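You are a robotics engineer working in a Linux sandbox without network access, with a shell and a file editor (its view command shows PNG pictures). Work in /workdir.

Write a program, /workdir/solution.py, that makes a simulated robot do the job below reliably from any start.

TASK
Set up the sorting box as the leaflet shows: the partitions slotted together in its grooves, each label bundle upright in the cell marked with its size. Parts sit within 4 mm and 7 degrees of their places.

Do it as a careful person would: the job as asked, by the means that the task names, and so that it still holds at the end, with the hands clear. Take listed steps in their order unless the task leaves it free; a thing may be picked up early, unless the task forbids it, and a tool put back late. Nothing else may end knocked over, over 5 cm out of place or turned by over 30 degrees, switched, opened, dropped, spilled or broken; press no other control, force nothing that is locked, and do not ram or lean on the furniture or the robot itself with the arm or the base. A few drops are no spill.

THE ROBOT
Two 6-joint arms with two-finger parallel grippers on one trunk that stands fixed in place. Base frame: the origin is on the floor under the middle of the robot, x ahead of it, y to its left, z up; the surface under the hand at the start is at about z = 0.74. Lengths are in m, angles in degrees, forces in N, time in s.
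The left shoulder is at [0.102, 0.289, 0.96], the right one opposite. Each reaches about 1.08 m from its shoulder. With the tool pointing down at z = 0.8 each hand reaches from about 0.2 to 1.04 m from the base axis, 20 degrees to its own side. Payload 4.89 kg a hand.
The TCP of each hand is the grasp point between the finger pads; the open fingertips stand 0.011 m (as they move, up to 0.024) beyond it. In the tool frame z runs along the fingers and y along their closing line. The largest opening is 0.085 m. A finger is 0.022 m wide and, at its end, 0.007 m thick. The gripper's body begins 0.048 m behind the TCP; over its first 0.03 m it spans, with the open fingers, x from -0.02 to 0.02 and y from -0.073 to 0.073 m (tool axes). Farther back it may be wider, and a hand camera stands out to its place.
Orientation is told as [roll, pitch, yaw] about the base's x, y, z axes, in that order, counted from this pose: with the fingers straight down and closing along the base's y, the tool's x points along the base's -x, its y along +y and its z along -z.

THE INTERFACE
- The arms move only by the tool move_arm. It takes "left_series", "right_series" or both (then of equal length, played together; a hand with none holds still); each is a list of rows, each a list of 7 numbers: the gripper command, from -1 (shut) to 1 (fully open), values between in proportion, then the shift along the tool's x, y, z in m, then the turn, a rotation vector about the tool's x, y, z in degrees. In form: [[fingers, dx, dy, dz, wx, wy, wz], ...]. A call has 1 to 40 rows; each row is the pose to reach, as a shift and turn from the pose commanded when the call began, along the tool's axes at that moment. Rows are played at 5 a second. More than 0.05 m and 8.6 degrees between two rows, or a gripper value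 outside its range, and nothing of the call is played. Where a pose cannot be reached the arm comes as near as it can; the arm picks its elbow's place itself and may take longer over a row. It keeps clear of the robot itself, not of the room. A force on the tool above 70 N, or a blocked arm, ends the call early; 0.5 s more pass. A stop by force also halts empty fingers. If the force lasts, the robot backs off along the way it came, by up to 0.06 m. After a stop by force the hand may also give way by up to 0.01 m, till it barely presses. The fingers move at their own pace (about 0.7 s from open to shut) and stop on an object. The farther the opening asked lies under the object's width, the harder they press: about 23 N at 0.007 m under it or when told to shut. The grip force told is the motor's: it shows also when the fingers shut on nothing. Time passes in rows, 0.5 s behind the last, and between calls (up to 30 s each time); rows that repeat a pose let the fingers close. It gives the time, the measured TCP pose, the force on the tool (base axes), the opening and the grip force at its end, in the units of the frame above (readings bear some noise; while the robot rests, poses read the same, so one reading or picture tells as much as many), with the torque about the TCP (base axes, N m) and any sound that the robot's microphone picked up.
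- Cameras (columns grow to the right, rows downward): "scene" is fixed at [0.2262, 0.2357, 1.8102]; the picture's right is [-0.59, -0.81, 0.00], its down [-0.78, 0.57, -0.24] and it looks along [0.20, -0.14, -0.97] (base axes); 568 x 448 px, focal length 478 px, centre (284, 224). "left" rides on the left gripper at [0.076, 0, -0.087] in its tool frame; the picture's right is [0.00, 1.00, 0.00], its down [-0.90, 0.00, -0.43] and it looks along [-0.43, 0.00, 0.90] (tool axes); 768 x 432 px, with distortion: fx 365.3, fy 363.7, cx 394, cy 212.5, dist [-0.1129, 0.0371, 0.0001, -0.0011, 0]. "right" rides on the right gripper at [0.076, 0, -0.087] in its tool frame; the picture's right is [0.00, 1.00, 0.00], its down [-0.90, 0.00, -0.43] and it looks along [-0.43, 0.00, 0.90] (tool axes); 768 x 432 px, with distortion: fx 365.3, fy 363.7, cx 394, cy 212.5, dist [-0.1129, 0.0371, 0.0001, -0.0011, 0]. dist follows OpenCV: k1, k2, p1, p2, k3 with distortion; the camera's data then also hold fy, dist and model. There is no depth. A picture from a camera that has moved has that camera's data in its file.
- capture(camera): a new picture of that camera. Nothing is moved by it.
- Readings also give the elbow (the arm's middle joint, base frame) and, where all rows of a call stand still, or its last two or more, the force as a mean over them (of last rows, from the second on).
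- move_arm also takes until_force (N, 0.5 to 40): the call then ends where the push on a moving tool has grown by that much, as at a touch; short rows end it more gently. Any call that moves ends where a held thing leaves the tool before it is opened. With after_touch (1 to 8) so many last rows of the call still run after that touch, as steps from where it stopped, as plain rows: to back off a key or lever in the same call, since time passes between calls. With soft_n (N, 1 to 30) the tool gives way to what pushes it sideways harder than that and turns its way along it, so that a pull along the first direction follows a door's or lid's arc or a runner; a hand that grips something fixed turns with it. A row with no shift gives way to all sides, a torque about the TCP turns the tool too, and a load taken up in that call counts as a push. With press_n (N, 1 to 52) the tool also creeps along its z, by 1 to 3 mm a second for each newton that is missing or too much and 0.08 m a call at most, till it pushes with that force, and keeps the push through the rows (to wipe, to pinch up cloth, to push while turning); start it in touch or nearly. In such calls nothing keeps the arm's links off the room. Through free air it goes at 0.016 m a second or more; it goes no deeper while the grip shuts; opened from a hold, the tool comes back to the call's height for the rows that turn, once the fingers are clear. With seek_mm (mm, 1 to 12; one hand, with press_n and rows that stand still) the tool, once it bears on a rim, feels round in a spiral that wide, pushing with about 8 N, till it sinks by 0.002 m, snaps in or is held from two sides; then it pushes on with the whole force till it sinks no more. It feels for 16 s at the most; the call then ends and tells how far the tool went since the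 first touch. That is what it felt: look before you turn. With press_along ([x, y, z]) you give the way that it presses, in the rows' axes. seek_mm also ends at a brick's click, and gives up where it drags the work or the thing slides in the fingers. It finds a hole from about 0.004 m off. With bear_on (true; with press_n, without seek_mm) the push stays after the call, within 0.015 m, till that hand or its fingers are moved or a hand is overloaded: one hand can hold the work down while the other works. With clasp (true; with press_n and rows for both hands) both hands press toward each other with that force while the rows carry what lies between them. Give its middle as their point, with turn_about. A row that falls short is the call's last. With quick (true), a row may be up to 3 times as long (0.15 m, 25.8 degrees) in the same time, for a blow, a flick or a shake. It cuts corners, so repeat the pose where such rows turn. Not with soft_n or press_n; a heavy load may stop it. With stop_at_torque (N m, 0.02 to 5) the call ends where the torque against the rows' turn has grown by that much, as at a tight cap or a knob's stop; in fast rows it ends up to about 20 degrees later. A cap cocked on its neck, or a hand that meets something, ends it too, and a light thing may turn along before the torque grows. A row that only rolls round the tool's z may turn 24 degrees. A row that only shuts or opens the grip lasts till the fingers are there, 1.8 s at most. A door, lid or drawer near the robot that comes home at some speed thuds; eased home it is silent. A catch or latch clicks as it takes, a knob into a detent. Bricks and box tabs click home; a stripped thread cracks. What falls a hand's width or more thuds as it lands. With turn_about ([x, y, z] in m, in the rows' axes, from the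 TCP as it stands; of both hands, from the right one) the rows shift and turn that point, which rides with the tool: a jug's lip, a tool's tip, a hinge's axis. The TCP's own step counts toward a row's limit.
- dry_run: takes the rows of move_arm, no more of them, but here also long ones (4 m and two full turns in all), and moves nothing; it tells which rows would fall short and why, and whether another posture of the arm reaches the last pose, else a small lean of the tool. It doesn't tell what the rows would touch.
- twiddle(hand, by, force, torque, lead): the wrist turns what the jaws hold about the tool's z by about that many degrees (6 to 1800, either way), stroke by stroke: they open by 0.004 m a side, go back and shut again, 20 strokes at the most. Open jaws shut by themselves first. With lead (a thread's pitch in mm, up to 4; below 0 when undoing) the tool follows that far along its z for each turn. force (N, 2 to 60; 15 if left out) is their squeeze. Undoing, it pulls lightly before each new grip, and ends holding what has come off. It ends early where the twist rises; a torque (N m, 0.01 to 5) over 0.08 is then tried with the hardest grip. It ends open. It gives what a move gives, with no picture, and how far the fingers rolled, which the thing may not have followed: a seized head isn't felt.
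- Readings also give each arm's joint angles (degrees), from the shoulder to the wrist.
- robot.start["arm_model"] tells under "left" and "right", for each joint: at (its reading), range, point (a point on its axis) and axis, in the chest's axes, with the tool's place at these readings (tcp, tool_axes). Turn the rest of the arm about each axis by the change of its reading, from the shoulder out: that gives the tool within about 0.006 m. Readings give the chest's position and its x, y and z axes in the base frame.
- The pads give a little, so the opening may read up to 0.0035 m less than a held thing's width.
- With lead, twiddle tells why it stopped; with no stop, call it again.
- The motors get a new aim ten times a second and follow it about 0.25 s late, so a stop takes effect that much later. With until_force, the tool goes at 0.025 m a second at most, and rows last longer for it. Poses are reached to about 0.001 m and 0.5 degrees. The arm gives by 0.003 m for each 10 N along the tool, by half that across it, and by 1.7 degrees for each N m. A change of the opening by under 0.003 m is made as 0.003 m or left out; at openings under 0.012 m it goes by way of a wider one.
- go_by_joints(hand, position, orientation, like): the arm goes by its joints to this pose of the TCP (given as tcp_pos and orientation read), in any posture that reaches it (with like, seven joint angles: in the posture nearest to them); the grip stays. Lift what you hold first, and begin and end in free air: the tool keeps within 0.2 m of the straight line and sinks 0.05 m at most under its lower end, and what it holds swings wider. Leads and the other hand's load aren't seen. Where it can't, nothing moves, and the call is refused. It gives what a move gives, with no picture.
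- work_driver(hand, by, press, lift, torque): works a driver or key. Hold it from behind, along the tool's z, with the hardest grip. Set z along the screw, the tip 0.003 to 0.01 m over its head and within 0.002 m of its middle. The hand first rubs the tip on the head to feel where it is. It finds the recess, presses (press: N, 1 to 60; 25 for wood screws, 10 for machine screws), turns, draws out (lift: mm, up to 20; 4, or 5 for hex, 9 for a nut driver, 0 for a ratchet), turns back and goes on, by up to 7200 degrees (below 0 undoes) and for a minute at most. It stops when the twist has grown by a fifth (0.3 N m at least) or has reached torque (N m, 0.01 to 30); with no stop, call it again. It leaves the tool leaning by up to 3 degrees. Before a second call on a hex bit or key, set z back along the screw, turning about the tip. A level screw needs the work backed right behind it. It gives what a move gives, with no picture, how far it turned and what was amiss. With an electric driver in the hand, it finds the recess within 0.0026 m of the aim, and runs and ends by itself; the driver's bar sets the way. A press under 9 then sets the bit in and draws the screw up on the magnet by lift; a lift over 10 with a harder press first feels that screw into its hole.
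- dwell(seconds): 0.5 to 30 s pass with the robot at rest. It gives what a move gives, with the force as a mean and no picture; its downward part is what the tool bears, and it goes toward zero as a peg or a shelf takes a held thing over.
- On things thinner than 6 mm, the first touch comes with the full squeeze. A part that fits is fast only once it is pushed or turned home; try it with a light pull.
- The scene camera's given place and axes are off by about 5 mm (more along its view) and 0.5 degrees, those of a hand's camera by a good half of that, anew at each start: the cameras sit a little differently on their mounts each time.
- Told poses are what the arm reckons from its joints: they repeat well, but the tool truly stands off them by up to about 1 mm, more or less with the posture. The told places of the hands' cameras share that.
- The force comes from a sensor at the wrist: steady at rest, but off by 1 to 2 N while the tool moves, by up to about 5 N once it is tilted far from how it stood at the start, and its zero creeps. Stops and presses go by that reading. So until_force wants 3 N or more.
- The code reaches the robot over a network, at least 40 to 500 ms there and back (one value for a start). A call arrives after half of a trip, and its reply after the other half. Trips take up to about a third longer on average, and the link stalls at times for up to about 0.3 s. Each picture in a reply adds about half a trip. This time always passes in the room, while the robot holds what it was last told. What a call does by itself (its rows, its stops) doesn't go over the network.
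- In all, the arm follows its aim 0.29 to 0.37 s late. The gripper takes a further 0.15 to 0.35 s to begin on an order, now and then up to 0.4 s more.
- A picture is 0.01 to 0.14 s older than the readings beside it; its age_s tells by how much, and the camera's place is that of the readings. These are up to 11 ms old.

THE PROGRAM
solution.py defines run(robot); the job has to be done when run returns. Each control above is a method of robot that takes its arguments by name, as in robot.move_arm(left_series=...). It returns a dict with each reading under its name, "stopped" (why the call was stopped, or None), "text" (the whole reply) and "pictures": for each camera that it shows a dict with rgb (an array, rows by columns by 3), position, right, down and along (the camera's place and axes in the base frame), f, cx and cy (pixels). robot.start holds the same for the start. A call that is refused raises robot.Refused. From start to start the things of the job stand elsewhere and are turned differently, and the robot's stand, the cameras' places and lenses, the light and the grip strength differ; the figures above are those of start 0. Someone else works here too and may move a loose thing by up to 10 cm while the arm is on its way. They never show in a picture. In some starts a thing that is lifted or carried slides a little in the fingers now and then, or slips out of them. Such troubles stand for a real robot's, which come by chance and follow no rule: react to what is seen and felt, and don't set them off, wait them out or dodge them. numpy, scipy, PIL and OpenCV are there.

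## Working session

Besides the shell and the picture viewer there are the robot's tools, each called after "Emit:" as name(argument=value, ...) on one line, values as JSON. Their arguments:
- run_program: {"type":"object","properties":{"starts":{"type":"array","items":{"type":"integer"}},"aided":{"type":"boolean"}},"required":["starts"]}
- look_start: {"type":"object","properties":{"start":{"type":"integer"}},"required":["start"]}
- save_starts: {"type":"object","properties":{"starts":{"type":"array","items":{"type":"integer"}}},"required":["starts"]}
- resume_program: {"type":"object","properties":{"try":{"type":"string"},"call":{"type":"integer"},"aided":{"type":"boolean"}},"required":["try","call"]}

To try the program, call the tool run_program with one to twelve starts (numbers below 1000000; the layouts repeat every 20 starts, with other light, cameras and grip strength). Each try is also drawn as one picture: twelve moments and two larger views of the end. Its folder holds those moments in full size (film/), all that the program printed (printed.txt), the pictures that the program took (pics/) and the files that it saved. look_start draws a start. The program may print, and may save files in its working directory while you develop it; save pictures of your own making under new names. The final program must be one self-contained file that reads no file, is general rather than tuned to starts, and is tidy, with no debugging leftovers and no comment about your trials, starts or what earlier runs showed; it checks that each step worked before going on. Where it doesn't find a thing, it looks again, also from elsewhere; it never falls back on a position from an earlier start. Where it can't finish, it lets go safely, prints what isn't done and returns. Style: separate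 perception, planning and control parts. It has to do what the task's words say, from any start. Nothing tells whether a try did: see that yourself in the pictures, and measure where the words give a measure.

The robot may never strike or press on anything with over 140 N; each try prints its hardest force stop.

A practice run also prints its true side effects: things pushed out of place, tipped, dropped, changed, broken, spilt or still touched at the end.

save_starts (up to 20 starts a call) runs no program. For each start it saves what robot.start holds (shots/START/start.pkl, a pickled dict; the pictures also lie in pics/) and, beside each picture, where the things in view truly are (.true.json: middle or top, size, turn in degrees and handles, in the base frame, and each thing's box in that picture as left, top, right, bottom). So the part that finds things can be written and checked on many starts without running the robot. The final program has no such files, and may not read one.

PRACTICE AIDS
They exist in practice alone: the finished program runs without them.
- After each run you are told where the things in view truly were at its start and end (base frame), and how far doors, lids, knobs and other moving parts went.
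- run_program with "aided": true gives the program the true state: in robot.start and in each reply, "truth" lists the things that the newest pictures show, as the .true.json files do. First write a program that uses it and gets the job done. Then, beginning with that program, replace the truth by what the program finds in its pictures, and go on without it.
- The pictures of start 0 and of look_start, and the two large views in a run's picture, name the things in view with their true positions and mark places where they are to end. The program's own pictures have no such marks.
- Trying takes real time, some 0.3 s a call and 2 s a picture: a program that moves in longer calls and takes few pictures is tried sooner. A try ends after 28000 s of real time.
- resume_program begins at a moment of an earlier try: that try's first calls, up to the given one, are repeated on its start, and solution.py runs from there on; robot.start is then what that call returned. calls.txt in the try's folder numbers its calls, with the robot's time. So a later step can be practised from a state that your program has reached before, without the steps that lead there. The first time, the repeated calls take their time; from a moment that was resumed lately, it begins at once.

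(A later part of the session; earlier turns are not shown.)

```bash
cd /workdir && cat src/35_search.py src/38_scene.py src/40_plan.py
```

```text
class Matcher:
    """Rates poses of a shape by how well its colours match some pictures."""

    def __init__(self, views, shape, others):
        self.views, self.shape, self.others = views, shape, others
        self.depths = [view.depth_map(others) for view in views]
        self.random = np.random.default_rng(0)

    @staticmethod
    def look_up(view, depth, local):
        """Columns and rows of points, and whether nothing known stands in front of them."""
        pixels = view.pixels(local)
        inside = view.contains(pixels, 1)
        columns, rows = np.moveaxis(np.where(inside[..., None], pixels + 0.5, 0).astype(int), -1, 0)
        return columns, rows, inside & (depth[rows // 4, columns // 4] > local[..., 2] - 3 * MM)

    def rate(self, poses):
        """From 1 for a full match to -1; what cannot be seen draws the rating towards 0."""
        if len(poses) > 2000:
            return np.hstack([self.rate(poses[k:k + 2000]) for k in range(0, len(poses), 2000)])
        spots, normals = self.shape.spots.astype(np.float32), self.shape.spot_normals.astype(np.float32)
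        total, weights = np.zeros(len(poses)), np.full(len(poses), 1e-6)
        for view, depth in zip(self.views, self.depths):
            relative = (inverse(view.pose) @ poses).astype(np.float32)
            turned = relative[:, :3, :3].transpose(0, 2, 1)
            local = spots @ turned + relative[:, None, :3, 3]
            facing = np.maximum(-((normals @ turned) * unit(local)).sum(-1) - 0.1, 0)
            columns, rows, seen = self.look_up(view, depth, local)
            total += (facing * seen * view.evidence[rows, columns, self.shape.spot_colours]).sum(1)
            weights += (facing * np.where(seen, 1, 0.15)).sum(1)
        return total / 100 / weights

    def likely(self, places):
        """Which places have the shape's main colours close by in most pictures that show them."""
        votes, counts = np.zeros(len(places)), np.zeros(len(places))
        radius = max(0.025, np.ptp(self.shape.corners, axis=0)[1] * 0.6)
        for view, depth in zip(self.views, self.depths):
            local = apply(inverse(view.pose), places)
            columns, rows, seen = self.look_up(view, depth, local)
            free = np.isinf(depth).repeat(4, 0).repeat(4, 1)[:view.height, :view.width]
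            close = seen.copy()
            for colour in self.shape.main_colours:
                mask = cv2.medianBlur(((view.evidence[..., colour] > 30) & free).astype(np.uint8), 3)
                distance = cv2.distanceTransform(1 - mask, cv2.DIST_L2, 3)
                close &= distance[rows, columns] * local[:, 2] / view.focal[0] < radius
            votes += close
            counts += seen
        return (votes >= 0.6 * counts) & (votes >= min(2, len(self.views)))

    def climb(self, poses, spreads, rounds=10, keep=3):
        """Improves poses by random steps that shrink, and drops the weaker ones on the way."""
        centre = pose(self.shape.middle)
        for scale in np.geomspace(1, 0.15, rounds):
            twists = self.random.normal(size=(len(poses), 40, 6)) * spreads * scale
            twists *= self.random.random(twists.shape) < 0.6
            twists[:, 0] = 0
            steps = np.tile(np.eye(4), (len(poses) * 40, 1, 1))
            steps[:, :3, :3] = Rotation.from_rotvec(twists[..., 3:].reshape(-1, 3)).as_matrix()
            steps[:, :3, 3] = twists[..., :3].reshape(-1, 3)
            trials = poses[:, None] @ centre @ steps.reshape(-1, 40, 4, 4) @ inverse(centre)
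            ratings = self.rate(trials.reshape(-1, 4, 4)).reshape(-1, 40)
            order = np.argsort(-ratings.max(1))[:max(keep, int(len(poses) * 0.75))]
            poses = trials[order, ratings.argmax(1)[order]]
        return poses[:keep]

    def quality(self, thing):
        """Joins the match of colours and the support of edges; about 1 for a right pose."""
        if any(np.linalg.norm(other.middle - thing.middle) < 8 * MM for other in self.others
               if other.shape is not BOX and thing.shape is not BOX):
            return 0.0
        support, count = edge_support(self.views, thing, self.others)
        colours = self.rate(thing.pose[None])[0]
        return (0.5 * colours + 0.7 * support - 0.1) * min(1, count / 40)

    def best(self, thing, poses, spreads):
        """Fits each pose to the edges. Gives the best one as a thing, and its quality."""
        fits = []
        for trial in map(thing.at, poses):
            refine(self.views, {trial: spreads}, self.others)
            fits.append((trial, self.quality(trial)))
        return max(fits, key=lambda fit: fit[1])


def resting_poses(shape, places, step=10):
    """Every way for the shape to lie with its middle over one of the places, on their level."""
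    poses = []
    for rest, yaw in itertools.product(shape.rests, range(0, 360 if shape is BOX else 180, step)):
        rotation = turn(Z, yaw) @ rest
        lift = -((shape.corners - shape.middle) @ rotation[2]).min()
        batch = np.tile(pose(Z * lift - rotation @ shape.middle, rotation), (len(places), 1, 1))
        batch[:, :3, 3] += places
        poses.append(batch)
    return np.concatenate(poses)


def search(views, thing, others, area, levels):
    """Looks for a thing all over an area (low and high x, y). Gives it and its quality."""
    matcher = Matcher(views, thing.shape, others)
    step = 10 * MM if thing.shape is BOX else 7 * MM
    places = np.array(list(itertools.product(*(np.arange(a, b, step) for a, b in zip(*area)), levels)))
    places = places[matcher.likely(places + Z * 0.02)]
    if not len(places):
        return None, 0.0
    places = places[matcher.random.permutation(len(places))[:900]]
    poses = resting_poses(thing.shape, places, 15 if thing.shape in BUNDLES.values() else 10)
    ranked, starts = poses[np.argsort(-matcher.rate(poses))[:1500]], []
    while len(ranked) and len(starts) < 24:
        starts.append(ranked[0])
        near = np.linalg.norm(ranked[:, :3, 3] - ranked[0, :3, 3], axis=1) < 0.015
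        alike = np.abs(np.einsum("kij,ij->kj", ranked[:, :3, :3], ranked[0, :3, :3])).min(1) > 0.94
        ranked = ranked[~(near & alike)]
    poses = matcher.climb(np.array(starts), thing.shape.play, keep=5)
    return matcher.best(thing, poses, thing.shape.play)


def follow(views, thing, others, spreads):
    """Finds a thing again close to its pose. Gives it and its quality."""
    matcher = Matcher(views, thing.shape, others)
    found = matcher.best(thing, [thing.pose], spreads)
    if found[1] < SURE:
        poses = matcher.climb(np.tile(thing.pose, (6, 1, 1)), spreads)
        other = matcher.best(thing, poses, spreads)
        if other[1] > found[1] + 0.1:
            return other
    return found


def face_pictures(views, thing, others, middle, right, up, size):
    """Squared-up grey pictures of a flat part of a thing (in its axes), each with a weight."""
    xs, ys = (np.arange(-s / 2, s / 2 + 0.1, 0.5) * MM for s in size)
    points = apply(thing.pose, middle + xs[None, :, None] * right - ys[:, None, None] * up)
    normal = thing.pose[:3, :3] @ np.cross(right, up)
    for view in views:
        sight = view.eye - points.mean((0, 1))
        facing = unit(sight) @ normal
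        probes = points[::6, ::6].reshape(-1, 3)
        if facing > 0.25 and view.sees(thing, probes, others).all():
            yield view.colours_at(view.project(points)).max(-1), facing ** 2 / (sight @ sight)


def ink(grey):
    return np.clip(1 - grey / np.percentile(grey, 80) - 0.08, 0, 1)


def right_way_up(views, bundle, others):
    """The bundle's pose with z towards its top: the size is printed there and high on its faces."""
    vote = 0.0
    for s in (-1, 1):
        for grey, weight in face_pictures(views, bundle, others, s * Y * 0.015, -s * X, Z, (24, 42)):
            vote += weight * (ink(grey)[2:24].mean() - ink(grey)[-24:-2].mean())
        for grey, weight in face_pictures(views, bundle, others, s * Z * 0.024, X, s * Y, (24, 22)):
            vote += weight * s * (ink(grey)[12:-12].mean() - 0.025)
    return bundle.pose @ pose(rotation=turn(X, 180 * (vote < 0)))


def lettering(pictures):
    """The print in the best of some face pictures, brought to a standard place and size."""
    grey, _ = max(pictures, key=lambda pair: pair[1], default=(None, 0))
    if grey is None or ink(grey).sum() < 5:
        return None
    moments = cv2.moments(ink(grey))
    steps = np.linspace(-2.2, 2.2, 25, dtype=np.float32)
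    xs, ys = (moments[mean] / moments["m00"] + steps * np.sqrt(moments[square] / moments["m00"])
              for mean, square in (("m10", "mu20"), ("m01", "mu02")))
    letters = cv2.remap(ink(grey), *np.float32(np.meshgrid(xs, ys)), cv2.INTER_LINEAR)
    return (letters - letters.mean()) / letters.std()


def reading_pose(views, bundle, others, mark):
    """The bundle's pose, half turned if its top then reads the same way as its cell's mark."""
    letters = lettering(face_pictures(views, bundle, others, Z * 0.024, X, Y, (28, 22)))
    if letters is None or mark is None:
        return bundle.pose
    return bundle.pose @ pose(rotation=turn(Z, 180 * ((letters - letters[::-1, ::-1]) * mark).sum().__lt__(0)))


class Scene:
    """What is known of the things, kept up to date from pictures."""

    def __init__(self):
        self.box = Thing("box", BOX)
        self.parts = parts_in_order()
        self.holders = []
        self.overview = []

    @property
    def level(self):
        """Height of the mat on which the box stands."""
        return self.box.pose[2, 3]

    def others(self, *things):
        return [other for other in [self.box, *self.holders, *self.parts]
                if other.pose is not None and other not in things]

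    def seat_of(self, part):
        """Of the part's two equal poses in its seat, the one nearer to its pose."""
        seat = self.box.pose @ part.seat
        return min(seat, half_turned(seat), key=lambda p: gap(p, part.pose)[1])

    def is_seated(self, part):
        if part.pose is None:
            return False
        distance, angle = gap(self.seat_of(part), part.pose)
        return distance < 3.2 * MM and angle < 6

    def move_box(self, place):
        for part in filter(self.is_seated, self.parts):
            part.pose = place @ inverse(self.box.pose) @ part.pose
        self.box.pose = place

    def track_box(self, views):
        """Finds the box again close to where it was."""
        play, others = spread((3, 3, 0.05), (0.02, 0.02, 2)), self.others(self.box)
        found, quality = follow(views, self.box, others, play)
        if quality > LIKELY:
            refine(views, {found: play}, others, (2, 2), ARM_SLACK)
            self.move_box(found.pose)
        return quality > LIKELY

    def seek_box(self, views, area, level):
        outside = [other for other in self.others(self.box)
                   if other.seat is None or not self.is_seated(other)]
        found, quality = search(views, self.box, outside, area, [level])
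        if quality > LIKELY:
            self.move_box(found.pose)
        return quality > LIKELY

    def calibrate(self, views):
        """Finds how a camera sits on its mount from pictures of the box. Tells if that worked.

        Pictures from many sides also tell where the box is; a single one takes that as known.
        """
        others = self.others(self.box)
        for view in views:
            align(view, self.box, others)
        prior = spread(10, (0.05, 0.05, 3)) if len(views) > 1 else FIRM
        refine(views, {self.box: prior}, others, (4, 4, 3, 2, 2), ARM_SLACK, MOUNT_SLACK)
        views[0].camera.calibrated = edge_support(views, self.box, others)[0] > 0.75
        return views[0].camera.calibrated

    def track(self, views, part):
        """Finds a part again close to where it was."""
        others = self.others(part)
        if self.is_seated(part) and edge_support(views, part, others)[1] < 40:
            return True
        racked = any(gap(holder.pose, part.pose)[0] < 5 * MM for holder in self.holders)
        play = spread((3, 1, 0.3), (2, 0.1, 1)) if racked else spread(3, 4)
        found, quality = follow(views, part, others, play)
        if quality > LIKELY:
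            part.pose = found.pose
        return quality > LIKELY

    def track_held(self, views, part, closing):
        """Finds a held part, which can only slide between the pads; closing is in the part's axes."""
        play = spread(4 - 3.85 * np.abs(closing), 0.1 + 5 * np.abs(closing))
        found, quality = follow(views, part, self.others(part), play)
        if quality > LIKELY:
            part.pose = found.pose
        return quality > LIKELY

    def seek(self, views, part):
        """Looks for a part all round the box."""
        centre = self.box.middle[:2]
        area, others = (centre - (0.28, 0.35), centre + (0.25, 0.35)), self.others(part)
        if part.shape in RACKED:
            found, quality = search(views, Thing(part.name, RACKED[part.shape]), others, area, [self.level])
            if quality > SURE - 0.08:
                part.pose = found.pose
                self.holders.append(Thing("holder", HOLDERS[part.shape], found.pose))
                return
        found, quality = search(views, part, others, area, [self.level - BOARD_THICKNESS / 3])
        if quality > LIKELY + 0.08:
            part.pose = found.pose
            if part.shape not in RACKED:
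                part.pose = right_way_up(views, part, others)

    def take_stock(self, views):
        """Brings all parts up to date; those not found have no pose afterwards."""
        self.overview = views
        lost = [part for part in self.parts if part.pose is None or not self.track(views, part)]
        for part in lost:
            part.pose = None
        for part in sorted(lost, key=lambda part: part.shape in RACKED):
            self.seek(views, part)

    def seen_against(self, points, colours):
        """Through which points some picture shows a surface of one of these colours."""
        seen = np.zeros(len(points), bool)
        for view in self.overview:
            pixels = view.project(points)
            free = view.contains(pixels)
            for hand in view.hands:
                free &= np.isinf(first_hit(*hand, view.eye, points, 2 * MM))
            for step in ((-2, -2), (-2, 2), (2, -2), (2, 2)):
                columns, rows = (pixels[free] + step + 0.5).astype(int).T
                free[free] = view.evidence[rows, columns][:, [*map(COLOURS.index, colours)]].max(1) > 0
            seen |= free
        return seen

    def free_spots(self, part):
        """Places on the mat with room for a bundle and fingers round it, the roomiest first."""
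        grid = itertools.product(np.arange(-0.12, 0.081, 0.02), np.arange(-0.26, 0.261, 0.02), [0])
        spots = np.array(list(grid)) + self.box.pose[:3, 3]
        ring = np.array([turn(Z, angle) @ X * 0.033 for angle in range(0, 360, 45)])
        on_mat = self.seen_against((spots[:, None] + ring).reshape(-1, 3), ["mat"])
        spots = spots[on_mat.reshape(len(spots), -1).all(1)]
        room = np.min([distance_to(*other.solid, spots + Z * 0.01) for other in self.others(part)], axis=0)
        return spots[np.argsort(-room)][:(room > 0.036).sum()]


# ======================================================================================
# Planning
# ======================================================================================

SHOULDERS = {"left": np.array([0.102, 0.289, 0.96]), "right": np.array([0.102, -0.289, 0.96])}
TRAVEL_HEIGHT = 0.14    # of the TCP over the mat: what it holds then clears the filled box
APPROACH = 35 * MM

# hold is the thing's pose in the tool's axes; width is what lies between the pads.
Grasp = collections.namedtuple("Grasp", "hold width opening cost")


def wrist_angle(tool, side="left"):
    """About how far the arm's last joint is turned in this pose."""
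    return wrapped(lean_and_yaw(tool)[1] - heading(tool[:3, 3] - SHOULDERS[side]))


def is_comfortable(tool):
    """Whether the wrist has room and the hand leans, if much, to the robot or sideways."""
    leaning = angle_between(tool[:3, 2], -Z) > 30
    return abs(wrist_angle(tool)) < (145 if leaning else 160) and not (leaning and tool[0, 2] < -0.15)


def eye_pose(eye, yaw, pitch):
    """The tool pose that puts the hand's camera at the eye."""
    rotation = tool_rotation(yaw, pitch)
    return pose(eye - rotation @ CAMERA_IN_TOOL, rotation)


def survey_poses(centre):
    """Tool poses that show the box and all round it: wide views first, then close ones."""
    views = [((0, -0.13, 0.38), 0, 25), ((-0.15, -0.05, 0.33), 0, 0), ((0, 0.13, 0.38), 0, 25),
             ((0, 0.2, 0.33), -90, 0), ((0, 0.076, 0.23), -90, 0), ((-0.076, 0, 0.23), 0, 0),
             ((0, -0.076, 0.23), 90, 0), ((0, -0.2, 0.33), 90, 0)]
    return [eye_pose(centre + offset, yaw, pitch) for offset, yaw, pitch in views]


def clearance(tool, opening, things, level):
    """The least distance of the hand from the things and from the mat."""
    blocks = gripper_blocks(opening)
    tips = apply(tool, np.vstack([corners(b) for b in blocks]))
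    room = tips[:, 2].min() - level
    for thing in things:
        points = apply(thing.pose, thing.shape.skin)
        if distance_to(*thing.solid, tips).min() < 0.04:
            room = min(room, distance_to(tool, blocks, points).min(), distance_to(*thing.solid, tips).min())
    return room


def grasps_at(tip, approach, closing, width, cost):
    """The grasps, with either finger on either side, whose fingertips reach this point."""
    for line, (margin, narrow) in itertools.product((closing, -closing), ((10, 0), (7, 1), (5, 2.5))):
        rotation = np.column_stack([np.cross(line, approach), line, approach])
        hold = inverse(pose(tip - approach * fingertip(width), rotation))
        yield Grasp(hold, width, width + 2 * margin * MM, cost + narrow)


def partition_grasps(part):
    """From above by the faces: a cross partition by its tab, the long one near its middle."""
    if part.shape is CROSS:
        return [*grasps_at(Z * (PLATE_HEIGHT + 1 * MM), -Z, Y, PLATE, 0)]
    return [grasp for x in (0, -12, 12, -36, 36)
            for grasp in grasps_at(np.array([x * MM, 0, PLATE_HEIGHT - 14 * MM]), -Z, Y, PLATE, abs(x) / 10)]


def bundle_grasps(bundle, lean):
    """From the side that is up, or leaning from there by an angle about the fingers' line."""
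    down = -bundle.pose[2, :3]
    vertical = np.abs(down).argmax()
    square = np.eye(3)[vertical] * np.sign(down[vertical])
    grasps = []
    for axis, way, slide in itertools.product({0, 1, 2} - {vertical}, {lean, -lean}, (0, -7, 7, -14, 14)):
        closing = np.eye(3)[axis]
        approach, across = turn(closing, way) @ square, np.cross(closing, square)
        if abs(slide) * MM < np.abs(across) @ BUNDLE_HALF - 8 * MM:
            depth = (13 if vertical == 2 and not lean else 16) * MM
            tip = approach * (depth - (BUNDLE_HALF / (np.abs(approach) + 1e-9)).min()) + across * slide * MM
            grasps += grasps_at(tip, approach, closing, 2 * BUNDLE_HALF[axis], (axis != 1) * 2 + abs(slide) / 4)
    return grasps


def choose_grasp(scene, part, grasps, failed):
    """The grasp with the most room for the hand, if any has enough; failed holds come last."""
    best, least = None, np.inf
    for grasp in sorted(grasps, key=lambda grasp: grasp.cost):
        tool = part.pose @ inverse(grasp.hold)
        outward = -tool[:2, 0] @ unit(scene.box.middle[:2] - X[:2] * 0.3 - part.middle[:2])
        cost = grasp.cost + 0.3 * (1 + outward) + abs(wrist_angle(tool)) / 150
        cost += 8 * sum(np.allclose(grasp.hold, hold) for hold in failed)
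        if cost >= least or not is_comfortable(tool):
            continue
        room = min(clearance(backed(tool, back), grasp.opening, scene.others(part), part.heights[0])
                   for back in (0, APPROACH / 2, APPROACH))
        fingers = apply(tool, skin(gripper_blocks(grasp.opening + 4 * MM)[:2], 12 * MM))
        unknown = ~scene.seen_against(fingers, ["mat", "table"])
        cost += max(0, 5 - room / MM) + 0.3 * unknown.sum()
        if room > 0.8 * MM and cost < least:
            best, least = grasp, cost
    return best


def obstacle_of(scene, part, grasps):
    """The loose bundle that stands most in the way of taking a part."""
    tool = part.pose @ inverse(grasps[0].hold)
    loose = [other for other in scene.others(part) if other.shape in BUNDLES.values()
             and not scene.is_seated(other)]
    return min(loose, key=lambda other: clearance(tool, grasps[0].opening, [other], 0), default=None)


def choose_rest(scene, bundle, grasp, attitudes):
    """A pose on a free spot of the mat, in one of the attitudes, in which the hand can let go."""
    for wanted, spot, attitude in itertools.product((15 * MM, 4 * MM), scene.free_spots(bundle)[:25], attitudes):
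        rest = pose(spot + Z * (np.abs(attitude[2]) @ BUNDLE_HALF), attitude)
        tool = rest @ inverse(grasp.hold)
        if is_comfortable(tool) and clearance(tool, grasp.opening, scene.others(bundle), 0) > wanted:
            return rest
    return None


def level_attitudes(bundle_rotation):
    """The rotations that keep the same side up: those with the bundle's top to the robot first."""
    up = bundle_rotation[2] * (np.abs(bundle_rotation[2]) == np.abs(bundle_rotation[2]).max())
    attitudes = [rotation for rotation in Rotation.create_group("O").as_matrix() if rotation[2] @ unit(up) > 0.9]
    return sorted((rotation for rotation in attitudes if rotation[0, 2] < 0.5), key=lambda r: r[0, 2])


def entry_poses(part):
    """The way into the seat, in the seat's axes, from hovering to a little below the rim.

    A partition is hardly shorter than its grooves allow. So one end dips in first and is pushed
    against the back of its groove, and then the other end is lowered.
    """
    depth = RIM - FLOOR
    if part.shape not in RACKED:
        return [pose(Z * (2 * BUNDLE_HALF[2] + 6 * MM)), pose(Z * (depth - 6 * MM))]
    half = part.shape.corners[:, 0].max()
    tilt = np.degrees(4 * MM / half)
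    steps = [(-1.5, 10, tilt), (-1.5, -4.5, tilt), (1.0, -4.5, tilt), (1.2, -7, 0)]
    return [pose((half + along * MM, 0, depth + height * MM), turn(Y, angle)) @ pose(-X * half)
            for along, height, angle in steps]


def release_height(scene, part, seat, hold, opening):
    """How far over its seat a part has to be let go, so that the fingers touch nothing."""
    for height in np.arange(0, 0.02, 0.5 * MM):
        tool = raised(seat @ inverse(hold), height)
        if clearance(tool, opening, scene.others(part), scene.level) > 0.9 * MM:
            break
    return height
```

```bash
cd /workdir && cat src/50_control.py src/60_job.py dev/debug.py dev/common.py dev/build.sh dev/lg.sh dev/mont.py dev/reachmap.py
```

```text
# ======================================================================================
# Control
# ======================================================================================

class Arm:
    """One arm with its gripper and camera; aim is the pose that it was last told to take."""

    def __init__(self, robot, side):
        self.robot, self.side, self.camera = robot, side, Camera()
        self.read(robot.start)
        self.aim, self.grip = self.pose, FULL_OPENING

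    def read(self, reply):
        angles = Rotation.from_euler("xyz", reply[f"{self.side}_orientation"], degrees=True)
        self.pose = pose(reply[f"{self.side}_tcp_pos"], angles.as_matrix() @ TOOL_DOWN)
        self.opening = min(reply[f"{self.side}_opening"], FULL_OPENING)

    @property
    def solid(self):
        return self.pose, gripper_blocks(self.opening)

    def line(self, start, end, step, degrees):
        """Poses from one to another, the way round that keeps the wrist within its range."""
        ends = [np.r_[p[:3, 3], lean_and_yaw(p)[0],
                      wrist_angle(p, self.side) + heading(p[:3, 3] - SHOULDERS[self.side])] for p in (start, end)]
        change = ends[1] - ends[0]
        count = max(np.linalg.norm(change[:3]) / step, (np.linalg.norm(change[3:6]) + abs(change[6])) / degrees)
        return [pose(s[:3], turn(s[3:6], 1) @ tool_rotation(s[6]))
                for s in np.linspace(*ends, int(np.ceil(count)) + 1)[1:]]

    def play(self, poses, **options):
        """Sends poses as rows. Tells whether the hand got to the last one unhindered."""
        for first in range(0, len(poses), 21):
            batch = poses[first:first + 21]
            twists = np.array([to_twist(inverse(self.aim) @ p) for p in batch])
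            rows = [[2 * float(self.grip) / FULL_OPENING - 1, *t[:3].tolist(), *np.degrees(t[3:]).tolist()]
                    for t in twists]
            reply = self.robot.move_arm(**{f"{self.side}_series": rows}, **options)
            self.read(reply)
            distance, angle = gap(batch[-1], self.pose)
            if reply["stopped"] or distance > 0.02 or angle > 5:
                self.aim = self.pose
                return False
            self.aim = batch[-1]
        distance, angle = gap(self.aim, self.pose)
        self.aim = self.aim @ from_twist(0.15 * to_twist(inverse(self.aim) @ self.pose))
        return distance < 3 * MM and angle < 2

    def move(self, *targets, step=0.04, degrees=8, **options):
        stops = [self.aim, *targets]
        poses = [p for a, b in zip(stops, stops[1:]) for p in self.line(a, b, step, degrees)]
        return self.play(poses + [targets[-1]] * 2, **options)

    def feel(self, *targets, step=3 * MM, force=5):
        """Moves slowly and stops at a touch. Tells whether it got there without one."""
        return self.move(*targets, step=step, degrees=1.5, until_force=force)

    def travel(self, target, height):
        """Goes up to the height, across, and down to the target."""
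        ends = [raised(p, max(0, height - p[2, 3])) for p in (self.aim, target)]
        return self.move(*ends, target)

        self.grip = min(opening, FULL_OPENING)
        self.play([self.aim] * 5)


# ======================================================================================
# The job
# ======================================================================================

class GiveUp(Exception):
    """The job cannot be finished."""


class Job:
    """The left arm does the work; the right one holds its camera to the box when a part goes in."""

    def __init__(self, robot):
        self.robot, self.scene = robot, Scene()
        self.arm, self.helper = Arm(robot, "left"), Arm(robot, "right")
        self.failed = collections.defaultdict(list)
        self.hold = None

    @property
    def travel_height(self):
        return self.scene.level + TRAVEL_HEIGHT

    # ---- looking

    def view(self, arm):
        picture = self.robot.capture(camera=arm.side)["pictures"][arm.side]
        return View(picture, arm.camera, [self.arm.solid, self.helper.solid])

    def view_from(self, tool):
        self.arm.travel(tool, tool[2, 3])
        return self.view(self.arm)

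    def park_helper(self):
        self.helper.travel(pose((0.5, -0.5, 1.15), tool_rotation(20)), 0)

    def bring_helper(self):
        self.helper.travel(eye_pose(self.scene.box.pose[:3, 3] + (0.19, -0.27, 0.21), 125, -35), 0)

    def find_box(self):
        """Looks for the box from high up. Gives the view that shows it."""
        for x, y in ((0.47, 0), (0.42, 0.2), (0.42, -0.15), (0.55, 0.05)):
            view = self.view_from(eye_pose(np.array([x, y, 1.25]), 0, 25))
            level = TABLE_HEIGHT + BOARD_THICKNESS if self.scene.box.pose is None else self.scene.level
            if self.scene.seek_box([view], ((x - 0.25, y - 0.35), (x + 0.3, y + 0.35)), level):
                return view
        raise GiveUp("the box is not to be found")

    def survey(self, calibrate=False):
        """Looks over the whole work place and finds all things anew."""
        self.park_helper()
        self.arm.grip = FULL_OPENING
        views = [self.find_box()]
        poses = survey_poses(self.scene.box.pose[:3, 3])
        if calibrate:
            views += [self.view_from(tool) for tool in poses]
            if not self.scene.calibrate(views):
                raise GiveUp("the box is not seen well enough")
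            views = views[:5] + views[-1:]
        else:
            views += [self.view_from(tool) for tool in poses[:4] + poses[-1:]]
            self.scene.track_box(views)
        self.scene.take_stock(views)

    def look_closely(self, part, yaw):
        """Looks at a part from two sides, ending with the tool at this yaw. Tells if it is there."""
        above = np.r_[part.middle[:2], self.travel_height]
        last = pose(above, tool_rotation(yaw))
        first = pose(above, tool_rotation(yaw - np.copysign(80, wrist_angle(last))))
        self.arm.grip = FULL_OPENING
        return self.scene.track([self.view_from(first), self.view_from(last)], part)

    def view_box(self):
        """Pictures of both cameras, or none if they do not show the box where it was."""
        views = [self.view(self.arm), self.view(self.helper)]
        if not self.helper.camera.calibrated:
            if not (self.scene.track_box(views[:1]) and self.scene.calibrate(views[1:])):
                return []
        return views if self.scene.track_box(views) else []

    def measure_held(self, part):
        """Finds the box and the held part with both cameras. Tells if both were as expected."""
        part.pose = self.arm.pose @ self.hold
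        views = self.view_box()
        if not (views and self.scene.track_held(views, part, self.hold[1, :3])):
            return False
        self.hold = inverse(self.arm.pose) @ part.pose
        return True

    # ---- handling

    def is_holding(self, grasp):
        return abs(self.arm.opening - grasp.width) < min(4 * MM, grasp.width / 2)

    def let_go(self, opening):
        self.arm.set_grip(opening)
        self.hold = None
        self.arm.move(backed(self.arm.aim, APPROACH), step=0.01)
        self.arm.travel(raised(self.arm.aim, max(0, self.travel_height - self.arm.aim[2, 3])), 0)

    def pick(self, part, grasp):
        """Takes a part and lifts it. Tells whether the hand has it."""
        arm, tool = self.arm, part.pose @ inverse(grasp.hold)
        arm.grip = grasp.opening
        if arm.travel(backed(tool, APPROACH), self.travel_height) and arm.feel(tool, step=4 * MM):
            arm.set_grip(0)
            if self.is_holding(grasp):
                self.hold = grasp.hold
                arm.move(raised(arm.aim, 0.02), step=0.005)
                arm.move(raised(arm.aim, self.travel_height - arm.aim[2, 3]), step=0.02)
                return self.is_holding(grasp)
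        self.failed[part].append(grasp.hold)
        self.let_go(grasp.opening)
        return False

    def set_down(self, part, grasp, rest):
        """Puts the held part down in a pose on the mat."""
        tool = rest @ inverse(self.hold)
        self.arm.travel(raised(tool, 0.025), self.travel_height)
        self.arm.feel(raised(tool, -2 * MM), step=2 * MM, force=4)
        part.pose = rest
        self.let_go(grasp.opening)

    def insert(self, part, grasp):
        """Brings the held part into its seat and lets go. Tells whether it got that far."""
        arm, scene = self.arm, self.scene
        seats = [part.seat, half_turned(part.seat)]
        seat = min(seats, key=lambda s: abs(wrist_angle(scene.box.pose @ s @ inverse(self.hold))))
        hover, *entry = entry_poses(part)

        def tool_for(step):
            return scene.box.pose @ seat @ step @ inverse(self.hold)

        self.bring_helper()
        arm.travel(raised(tool_for(hover), 0.012), self.travel_height)
        for _ in range(6):
            arm.feel(tool_for(hover))
            if not self.is_holding(grasp) or not self.measure_held(part):
                return False
            distance, angle = gap(arm.pose, tool_for(hover))
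            if distance > 2.5 * MM or angle > 2.5:
                continue
            if arm.feel(tool_for(raised(hover, -2 * MM)), *map(tool_for, entry), step=2 * MM):
                if not self.measure_held(part):
                    return False
                distance, angle = gap(part.pose, scene.box.pose @ seat @ pose(Z * entry[-1][2, 3]))
                if distance < 3 * MM and angle < (1.5 if part.shape is LONG else 3.5):
                    opening = grasp.width + 10 * MM
                    height = release_height(scene, part, scene.box.pose @ seat, self.hold, opening)
                    arm.feel(tool_for(pose(Z * (height or -1 * MM))), force=8)
                    if arm.pose[2, 3] < tool_for(pose(Z * height))[2, 3] + 2.5 * MM:
                        part.pose = scene.box.pose @ seat
                        self.let_go(opening)
                        return True
            arm.move(raised(arm.aim, tool_for(hover)[2, 3] - arm.aim[2, 3]), step=0.005)
        return False

    # ---- steps

    def options(self, part):
        """The grasps to choose from for the part's next move, and the attitudes to put it down in."""
        if part.shape in RACKED:
            return [(partition_grasps(part), None)]
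        if part.pose[2, 2] > 0.75:
            return [(bundle_grasps(part, 0), None)]
        upright = [turn(Z, yaw) for yaw in range(0, 360, 90)]
        turning = [grasp for grasp in bundle_grasps(part, 45) if grasp.hold[2, 2] < -0.5]
        moving = (bundle_grasps(part, 0), level_attitudes(part.pose[:3, :3]))
        spots = self.scene.free_spots(part)
        on_spot = len(spots) and np.linalg.norm(spots[:, :2] - part.middle[:2], axis=1).min() < 0.025
        return [(turning, upright), moving] if on_spot else [moving]

    def plan(self, part):
        for grasps, attitudes in self.options(part):
            grasp = choose_grasp(self.scene, part, grasps, self.failed[part])
            if grasp and attitudes is None:
                return grasp, None
            rest = grasp and choose_rest(self.scene, part, grasp, attitudes)
            if rest is not None:
                return grasp, rest
        raise GiveUp(f"there is no room to take the {part.name}")

    def install(self, part):
        for _ in range(10):
            if part.pose is None:
                self.survey()
                continue
            if self.scene.is_seated(part):
                return
            self.park_helper()
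            grasp, _ = self.plan(part)
            if not self.look_closely(part, lean_and_yaw(part.pose @ inverse(grasp.hold))[1]):
                part.pose = None
                continue
            grasp, rest = self.plan(part)
            if not self.pick(part, grasp):
                continue
            if rest is not None:
                self.set_down(part, grasp, rest)
            elif self.insert(part, grasp):
                views = self.view_box()
                if not (views and self.scene.track(views, part)):
                    part.pose = None
            else:
                raise GiveUp(f"the {part.name} does not go in")
        raise GiveUp(f"the {part.name} could not be put in")

    def do(self):
        self.survey(calibrate=True)
        for part in self.scene.parts:
            self.install(part)


def run(robot):
    job = Job(robot)
    try:
        job.do()
    except (GiveUp, robot.Refused) as reason:
        print("Not done:", reason)
    job.park_helper()


# ---------------------------------------------------------------- development hooks
import time as _time, pickle as _pickle, traceback as _tb
np.set_printoptions(precision=1, suppress=True, linewidth=200)
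_LOG = open("log.txt", "w"); _N = [0]; _JOB = [None]; _T = [0.0]
def _log(*a): print("%6.1f" % _T[0], *a, file=_LOG, flush=True)
def _tw(p):
    t = to_twist(p); return "%s %s" % (t[:3] * 1e3, np.degrees(t[3:]))
def _draw(views, things, tag):
    ims = []
    for view in views:
        im = np.clip(view.image, 0, 255).astype(np.uint8)[:, :, ::-1].copy()
        for t in things:
            if t.pose is None: continue
            _, p, _ = visible_edges(view, t, _JOB[0].scene.others(t))
            for u in view.project(p): cv2.circle(im, tuple(np.round(u * 16).astype(int)), 8, (255, 0, 255), -1, cv2.LINE_AA, 4)
        ims.append(im[::-1, ::-1])
    while len(ims) % 2: ims.append(ims[0] * 0)
    _N[0] += 1
    cv2.imwrite("dbg_%03d_%s.jpg" % (_N[0], tag), np.vstack([np.hstack(ims[i:i + 2]) for i in range(0, len(ims), 2)]))
def _wrap(owner, name, after=None, before=None):
    f = getattr(owner, name) if not isinstance(owner, dict) else owner[name]
    def g(*a, **k):
        if before: before(*a, **k)
        r = f(*a, **k)
        if after: after(r, *a, **k)
        return r
    if isinstance(owner, dict): owner[name] = g
    else: setattr(owner, name, g)
_G = globals()
_wrap(_G, "follow", lambda r, v, t, *a: _log("   follow", t.name, "q%.2f" % r[1], _tw(inverse(t.pose) @ r[0].pose)))
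_wrap(_G, "search", lambda r, v, t, *a: _log("   search", t.name, "q%.2f" % r[1], r[0] and _tw(r[0].pose)))
_wrap(_G, "choose_grasp", lambda r, s, p, *a: _log("  grasp", p.name, r and (_tw(r.hold), r.width, round(r.opening, 3), r.cost)))
_wrap(_G, "choose_rest", lambda r, *a: _log("  rest", r is not None and _tw(r)))
_wrap(_G, "release_height", lambda r, *a: _log("  release height %.1f" % (r * 1e3)))
_wrap(Scene, "calibrate", lambda r, s, v: _log("  calibrate", r, "fix", _tw(v[0].camera.fix), "box", _tw(s.box.pose), edge_support(v, s.box, s.others(s.box))))
_wrap(Scene, "take_stock", lambda r, s, v: _draw(v, s.others(), "stock"))
_wrap(Scene, "track_held", lambda r, s, v, p, c: (_draw(v, [s.box, p], "held"), _log("  held vs seat", r, _tw(inverse(s.seat_of(p)) @ p.pose))))
_wrap(Scene, "track", lambda r, s, v, p: len(v) <= 2 and (_draw(v, [p], "track"), _log("  track", p.name, r, "seated", s.is_seated(p), _tw(inverse(s.seat_of(p)) @ p.pose))))
for _n in ("survey", "pick", "insert", "set_down", "install", "let_go", "look_closely"):
    _wrap(Job, _n, (lambda n: lambda r, *a, **k: _log(" <", n, r))(_n), (lambda n: lambda s, *a, **k: _log(">", n, *[x.name for x in a if isinstance(x, Thing)]))(_n))
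class _Robot:
    def __init__(s, robot): s.r = robot; s.start = robot.start; s.Refused = robot.Refused; s.n = 0; s.caps = []
    def __getattr__(s, name): return getattr(s.r, name)
    def capture(s, **k):
        s.n += 1; r = s.r.capture(**k); j = _JOB[0]
        s.caps.append(dict(n=s.n, side=k["camera"], hands=[(a.pose, a.opening) for a in (j.arm, j.helper)], truth=r.get("truth")))
        _log("     #%d capture" % s.n, k["camera"]); return r
    def move_arm(s, **k):
        s.n += 1; r = s.r.move_arm(**k); _T[0] = r["time"]
        side = "left" if "left_series" in k else "right"; arm = _JOB[0].arm if side == "left" else _JOB[0].helper
        row = np.array(k[side + "_series"][-1]); aim = arm.aim @ from_twist(np.r_[row[1:4], np.radians(row[4:])]); arm.read(r)
        _log("     #%d %s rows %d%s at" % (s.n, side[0], len(k[side + "_series"]), " feel" * ("until_force" in k)), arm.pose[:3, 3] * 1e3, "off", _tw(inverse(aim) @ arm.pose), "op %.1f" % (arm.opening * 1e3),
             "F", np.array(r[side + "_contact_force"]), "j7 %.0f" % r[side + "_joint angles"][-1], r["stopped"] or "", r.get("sound") or "")
        return r
_wrap(Job, "__init__", lambda r, s, *a: _JOB.__setitem__(0, s))
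_run = run
def run(robot):
    t0 = _time.process_time(); robot = _Robot(robot)
    try: _run(robot)
    except Exception: print(_tb.format_exc()[-1200:])
    _pickle.dump(robot.caps, open("caps.pkl", "wb"))
    print("calls", robot.n, "pics", len(robot.caps), "cpu %.0f" % (_time.process_time() - t0))
import sys,glob,pickle,time,os
os.chdir('/workdir')
exec(''.join(open(f).read() for f in sorted(glob.glob('/workdir/src/[0-9]*.py'))),globals())
np.set_printoptions(precision=2,suppress=True,linewidth=200)
DOWN_=np.diag([-1.,1,-1])
def toolpose(d,side='left'): return pose(d[side+'_tcp_pos'],Rotation.from_euler('xyz',d[side+'_orientation'],degrees=True).as_matrix()@DOWN_)
def load_survey(path,cam=None):
    S=pickle.load(open(path,'rb')); cam=cam or Camera()
    views=[View(d['pic'],cam,[(toolpose(d),gripper_blocks(min(d['left_opening'],0.085)))]) for d in S]
    T={}
    for d in S:
        for t in d['truth']:
            if 'centre' in t and 'yaw' in t: T[(t['name'],tuple(np.round(t['centre'],2)))]=t
    return views,list(T.values()),cam
def draw(view,things,scale=2,others=(),crop=None):
    im=cv2.resize(np.clip(view.image,0,255).astype(np.uint8)[:,:,::-1],None,fx=scale,fy=scale,interpolation=cv2.INTER_CUBIC)
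    for t in things:
        if t.pose is None: continue
        seen,p,_=visible_edges(view,t,[o for o in [*things,*others] if o.pose is not None])
        for u in view.project(p): cv2.circle(im,tuple(np.round(((u+0.5)*scale-0.5)*16).astype(int)),int(12),(255,0,255),-1,cv2.LINE_AA,4)
    return im[::-1,::-1].copy()
import json
def load_run(path,cams=None):
    """-> dict call number -> View"""
    cams=cams or {'left':Camera(),'right':Camera()}; out={}
    class Lazy(dict):
        def __missing__(s,n):
            c=caps[n]; f=sorted((g[:-5] for g in glob.glob(path+'/pics/*.json') if '/000_' not in g and 'true' not in g),key=lambda g:int(g.split('/')[-1].split('_')[0]))[list(caps).index(n)]
            pic=json.load(open(f+'.json')); pic['rgb']=cv2.imread(f+'.png')[:,:,::-1]
            s[n]=View(pic,cams[c['side']],[(p,gripper_blocks(o)) for p,o in c['hands']]); s[n].tool=c['hands'][0][0]; return s[n]
    caps={c['n']:c for c in pickle.load(open(path+'/caps.pkl','rb'))}
    return Lazy(),list(caps),cams
def tw(p):
    t=to_twist(p); return "%s %s"%(t[:3]*1e3,np.degrees(t[3:]))
#!/bin/bash
# build.sh [final]
cd /workdir; cat src/[0-9]*.py > solution.py
[ "$1" = final ] || cat dev/debug.py >> solution.py
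python -c "import ast;ast.parse(open('solution.py').read())"
#!/bin/bash
# condensed log: lg.sh dir [from_time] [to_time]
awk -v a=${2:-0} -v b=${3:-99999} '$1>=a && $1<=b' $1/log.txt | grep -E "stopped|search|held vs|track|grasp|rest|release|< (pick|insert|look)|> (inst|survey|set_)|calib|thud" | grep -v "look_closely True" | sed -E 's/ +/ /g; s/\[ /[/g; s/ \]/]/g; s/ partition//; s/bundle //' | uniq | cut -c1-${W:-150}
import sys,cv2,numpy as np
# usage: mont.py out cols scale rot files...
out,cols,sc,rot=sys.argv[1],int(sys.argv[2]),float(sys.argv[3]),int(sys.argv[4])
ims=[]
for f in sys.argv[5:]:
    im=cv2.imread(f)
    if rot: im=im[::-1,::-1].copy()
    im=cv2.resize(im,None,fx=sc,fy=sc,interpolation=cv2.INTER_CUBIC if sc>1 else cv2.INTER_AREA)
    cv2.putText(im,'/'.join(f.split('/')[-3:]).replace('/pics',''),(4,14),0,0.45,(255,0,255),1)
    ims.append(im)
h=max(i.shape[0] for i in ims); w=max(i.shape[1] for i in ims)
ims=[cv2.copyMakeBorder(i,0,h-i.shape[0],0,w-i.shape[1],0) for i in ims]
while len(ims)%cols: ims.append(np.zeros_like(ims[0]))
cv2.imwrite(out,np.vstack([np.hstack(ims[i:i+cols]) for i in range(0,len(ims),cols)]))
import sys,re
row=[]
for l in open(sys.argv[1]):
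    if l.startswith('##'): print(l.strip()); continue
    if not l.startswith('['): continue
    t=l.split("'text': ")[1].split("', '")[0]
    if 'every row' in t: c='ok'
    else:
        why=re.search(r'row \d+: ([^;]*);',t); s=re.search(r'short by ([\d.]+) m and ([\d.]+)',t)
        c=''.join(w[0] for w in why.group(1).split()[-3:])+':%d/%d'%(float(s.group(1))*1e3,float(s.group(2)))
    row.append('%-12s'%c)
    if len(row)==int(sys.argv[2]): print(l[:6],*row); row=[]
```

View /workdir/start0/pics/000_scene.png

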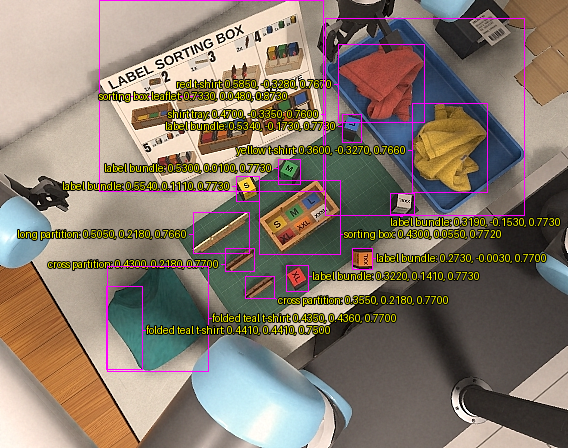

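```bash
cd /workdir && ls tmp | head -80; ls runs/002_start0/pics | head -40; ls runs/011_start40 | head -50; cat shots/0/pics/000_scene.true.json 2>/dev/null | head -c 2500; ls shots/0 shots/0/pics
```

```text
a.png
b.png
colours.pkl
corr0.npy
l.txt
m.png
m0.png
m12.png
m16.png
m4.png
m8.png
o.png
000_left.json
000_left.png
000_right.json
000_right.png
000_scene.json
000_scene.png
calls.txt
caps.pkl
dbg_001_stock.jpg
dbg_002_track.jpg
dbg_003_held.jpg
dbg_004_held.jpg
dbg_005_track.jpg
dbg_006_track.jpg
dbg_007_track.jpg
dbg_008_held.jpg
dbg_009_held.jpg
dbg_010_track.jpg
dbg_011_track.jpg
dbg_012_held.jpg
dbg_013_held.jpg
dbg_014_track.jpg
dbg_015_track.jpg
dbg_016_held.jpg
dbg_017_held.jpg
dbg_018_track.jpg
dbg_019_track.jpg
dbg_020_held.jpg
dbg_021_held.jpg
dbg_022_track.jpg
dbg_023_track.jpg
dbg_024_held.jpg
dbg_025_held.jpg
dbg_026_track.jpg
dbg_027_track.jpg
dbg_028_held.jpg
dbg_029_held.jpg
dbg_030_track.jpg
dbg_031_track.jpg
dbg_032_held.jpg
dbg_033_held.jpg
dbg_034_track.jpg
dbg_035_track.jpg
dbg_036_held.jpg
dbg_037_held.jpg
dbg_038_track.jpg
film
film.png
log.txt
pics
printed.txt
solution.py
{"time_s": 0.0, "things": [{"name": "long partition", "centre": [0.505, 0.218, 0.766], "size": [0.146, 0.003, 0.034], "yaw": -90.0, "tilt": 0, "foot_top_z": [0.749, 0.783], "box": [193, 212, 249, 253]}, {"name": "cross partition", "centre": [0.43, 0.218, 0.77], "size": [0.074, 0.003, 0.043], "yaw": -90.0, "tilt": 0, "foot_top_z": [0.749, 0.792], "box": [225, 248, 254, 271]}, {"name": "cross partition", "centre": [0.355, 0.218, 0.77], "size": [0.074, 0.003, 0.043], "yaw": -90.0, "tilt": 0, "foot_top_z": [0.749, 0.792], "box": [245, 276, 274, 298]}, {"name": "label bundle", "centre": [0.554, 0.111, 0.773], "size": [0.042, 0.03, 0.048], "yaw": -98.0, "tilt": 0, "foot_top_z":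 [0.749, 0.797], "box": [236, 176, 259, 201]}, {"name": "label bundle", "centre": [0.53, 0.01, 0.773], "size": [0.042, 0.03, 0.048], "yaw": -154.0, "tilt": 0, "foot_top_z": [0.749, 0.797], "box": [278, 159, 300, 184]}, {"name": "label bundle", "centre": [0.534, -0.173, 0.773], "size": [0.042, 0.03, 0.048], "yaw": -54.0, "tilt": 0, "foot_top_z": [0.749, 0.797], "box": [342, 114, 361, 142]}, {"name": "label bundle", "centre": [0.322, 0.141, 0.773], "size": [0.042, 0.03, 0.048], "yaw": 175.0, "tilt": 0, "foot_top_z": [0.749, 0.797], "box": [286, 265, 308, 291]}, {"name": "label bundle", "centre": [0.273, -0.003, 0.77], "size": [0.042, 0.03, 0.048], "yaw": -35.0, "tilt": 18, "foot_top_z": [0.74, 0.801], "box": [352, 248, 372, 269]}, {"name": "label bundle", "centre": [0.319, -0.153, 0.773], "size": [0.042, 0.03, 0.048], "yaw": 45.0, "tilt": 0, "foot_top_z": [0.749, 0.797], "box": [390, 193, 414, 214]}, {"name": "red t-shirt", "centre": [0.585, -0.328, 0.767], "corners": [[0.48, -0.321, 0.746], [0.626, -0.441, 0.748], [0.683, -0.251, 0.758], [0.529, -0.229, 0.767]], "top_z": 0.804, "own_corners": [[0.674, -0.308, 0.746], [0.604, -0.249, 0.759], [0.53, -0.24, 0.755], [0.62, -0.429, 0.745]], "lies_open": 0.24, "neck": [0.478, -0.295, 0.758], "box": [338, 44, 424, 122]}, {"name": "folded teal t-shirt", "centre": [0.435, 0.436, 0.77], "size": [0.18, 0.199, 0.02], "yaw": -89.0, "tilt": 0, "foot_top_z": [0.76, 0.781], "box": [107, 266, 208, 371]}, {"name": "folded teal t-shirt", "centre": [0.441, 0.441, 0.75], "size": [0.18, 0.199, 0.02], "yaw": -91.0, "tilt": 0, "foot_top_z": [0.737, 0.762], "box": [106, 286, 142, 369]}, {"name": "sorting box leaflet", "centre": [0.733, 0.048, 0.873], "size": [0.42, 0.193, 0.265], "yaw": -100.0, "tilt": 0, "foot_top_z": [0.74, 1.005], "box": [99,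 0, 323, 191]}, {"nashots/0:
pics
start.pkl

shots/0/pics:
000_left.json
000_left.png
000_left.true.json
000_right.json
000_right.png
000_right.true.json
000_scene.json
000_scene.png
000_scene.true.json
```

```bash
cd /workdir && ls runs/003_start0/pics | grep png | head -30; ls runs/011_start40/pics | grep png | head -14; python dev/mont.py tmp/m.png 2 1 1 $(ls runs/011_start40/pics/*left.png | sed -n '2,5p')
```

```text
000_left.png
000_right.png
000_scene.png
005_left.png
007_left.png
009_left.png
012_left.png
014_left.png
016_left.png
019_left.png
021_left.png
023_left.png
026_left.png
028_left.png
031_left.png
033_left.png
000_left.png
000_right.png
000_scene.png
004_left.png
006_left.png
009_left.png
011_left.png
014_left.png
016_left.png
019_left.png
021_left.png
024_left.png
028_left.png
031_left.png
```

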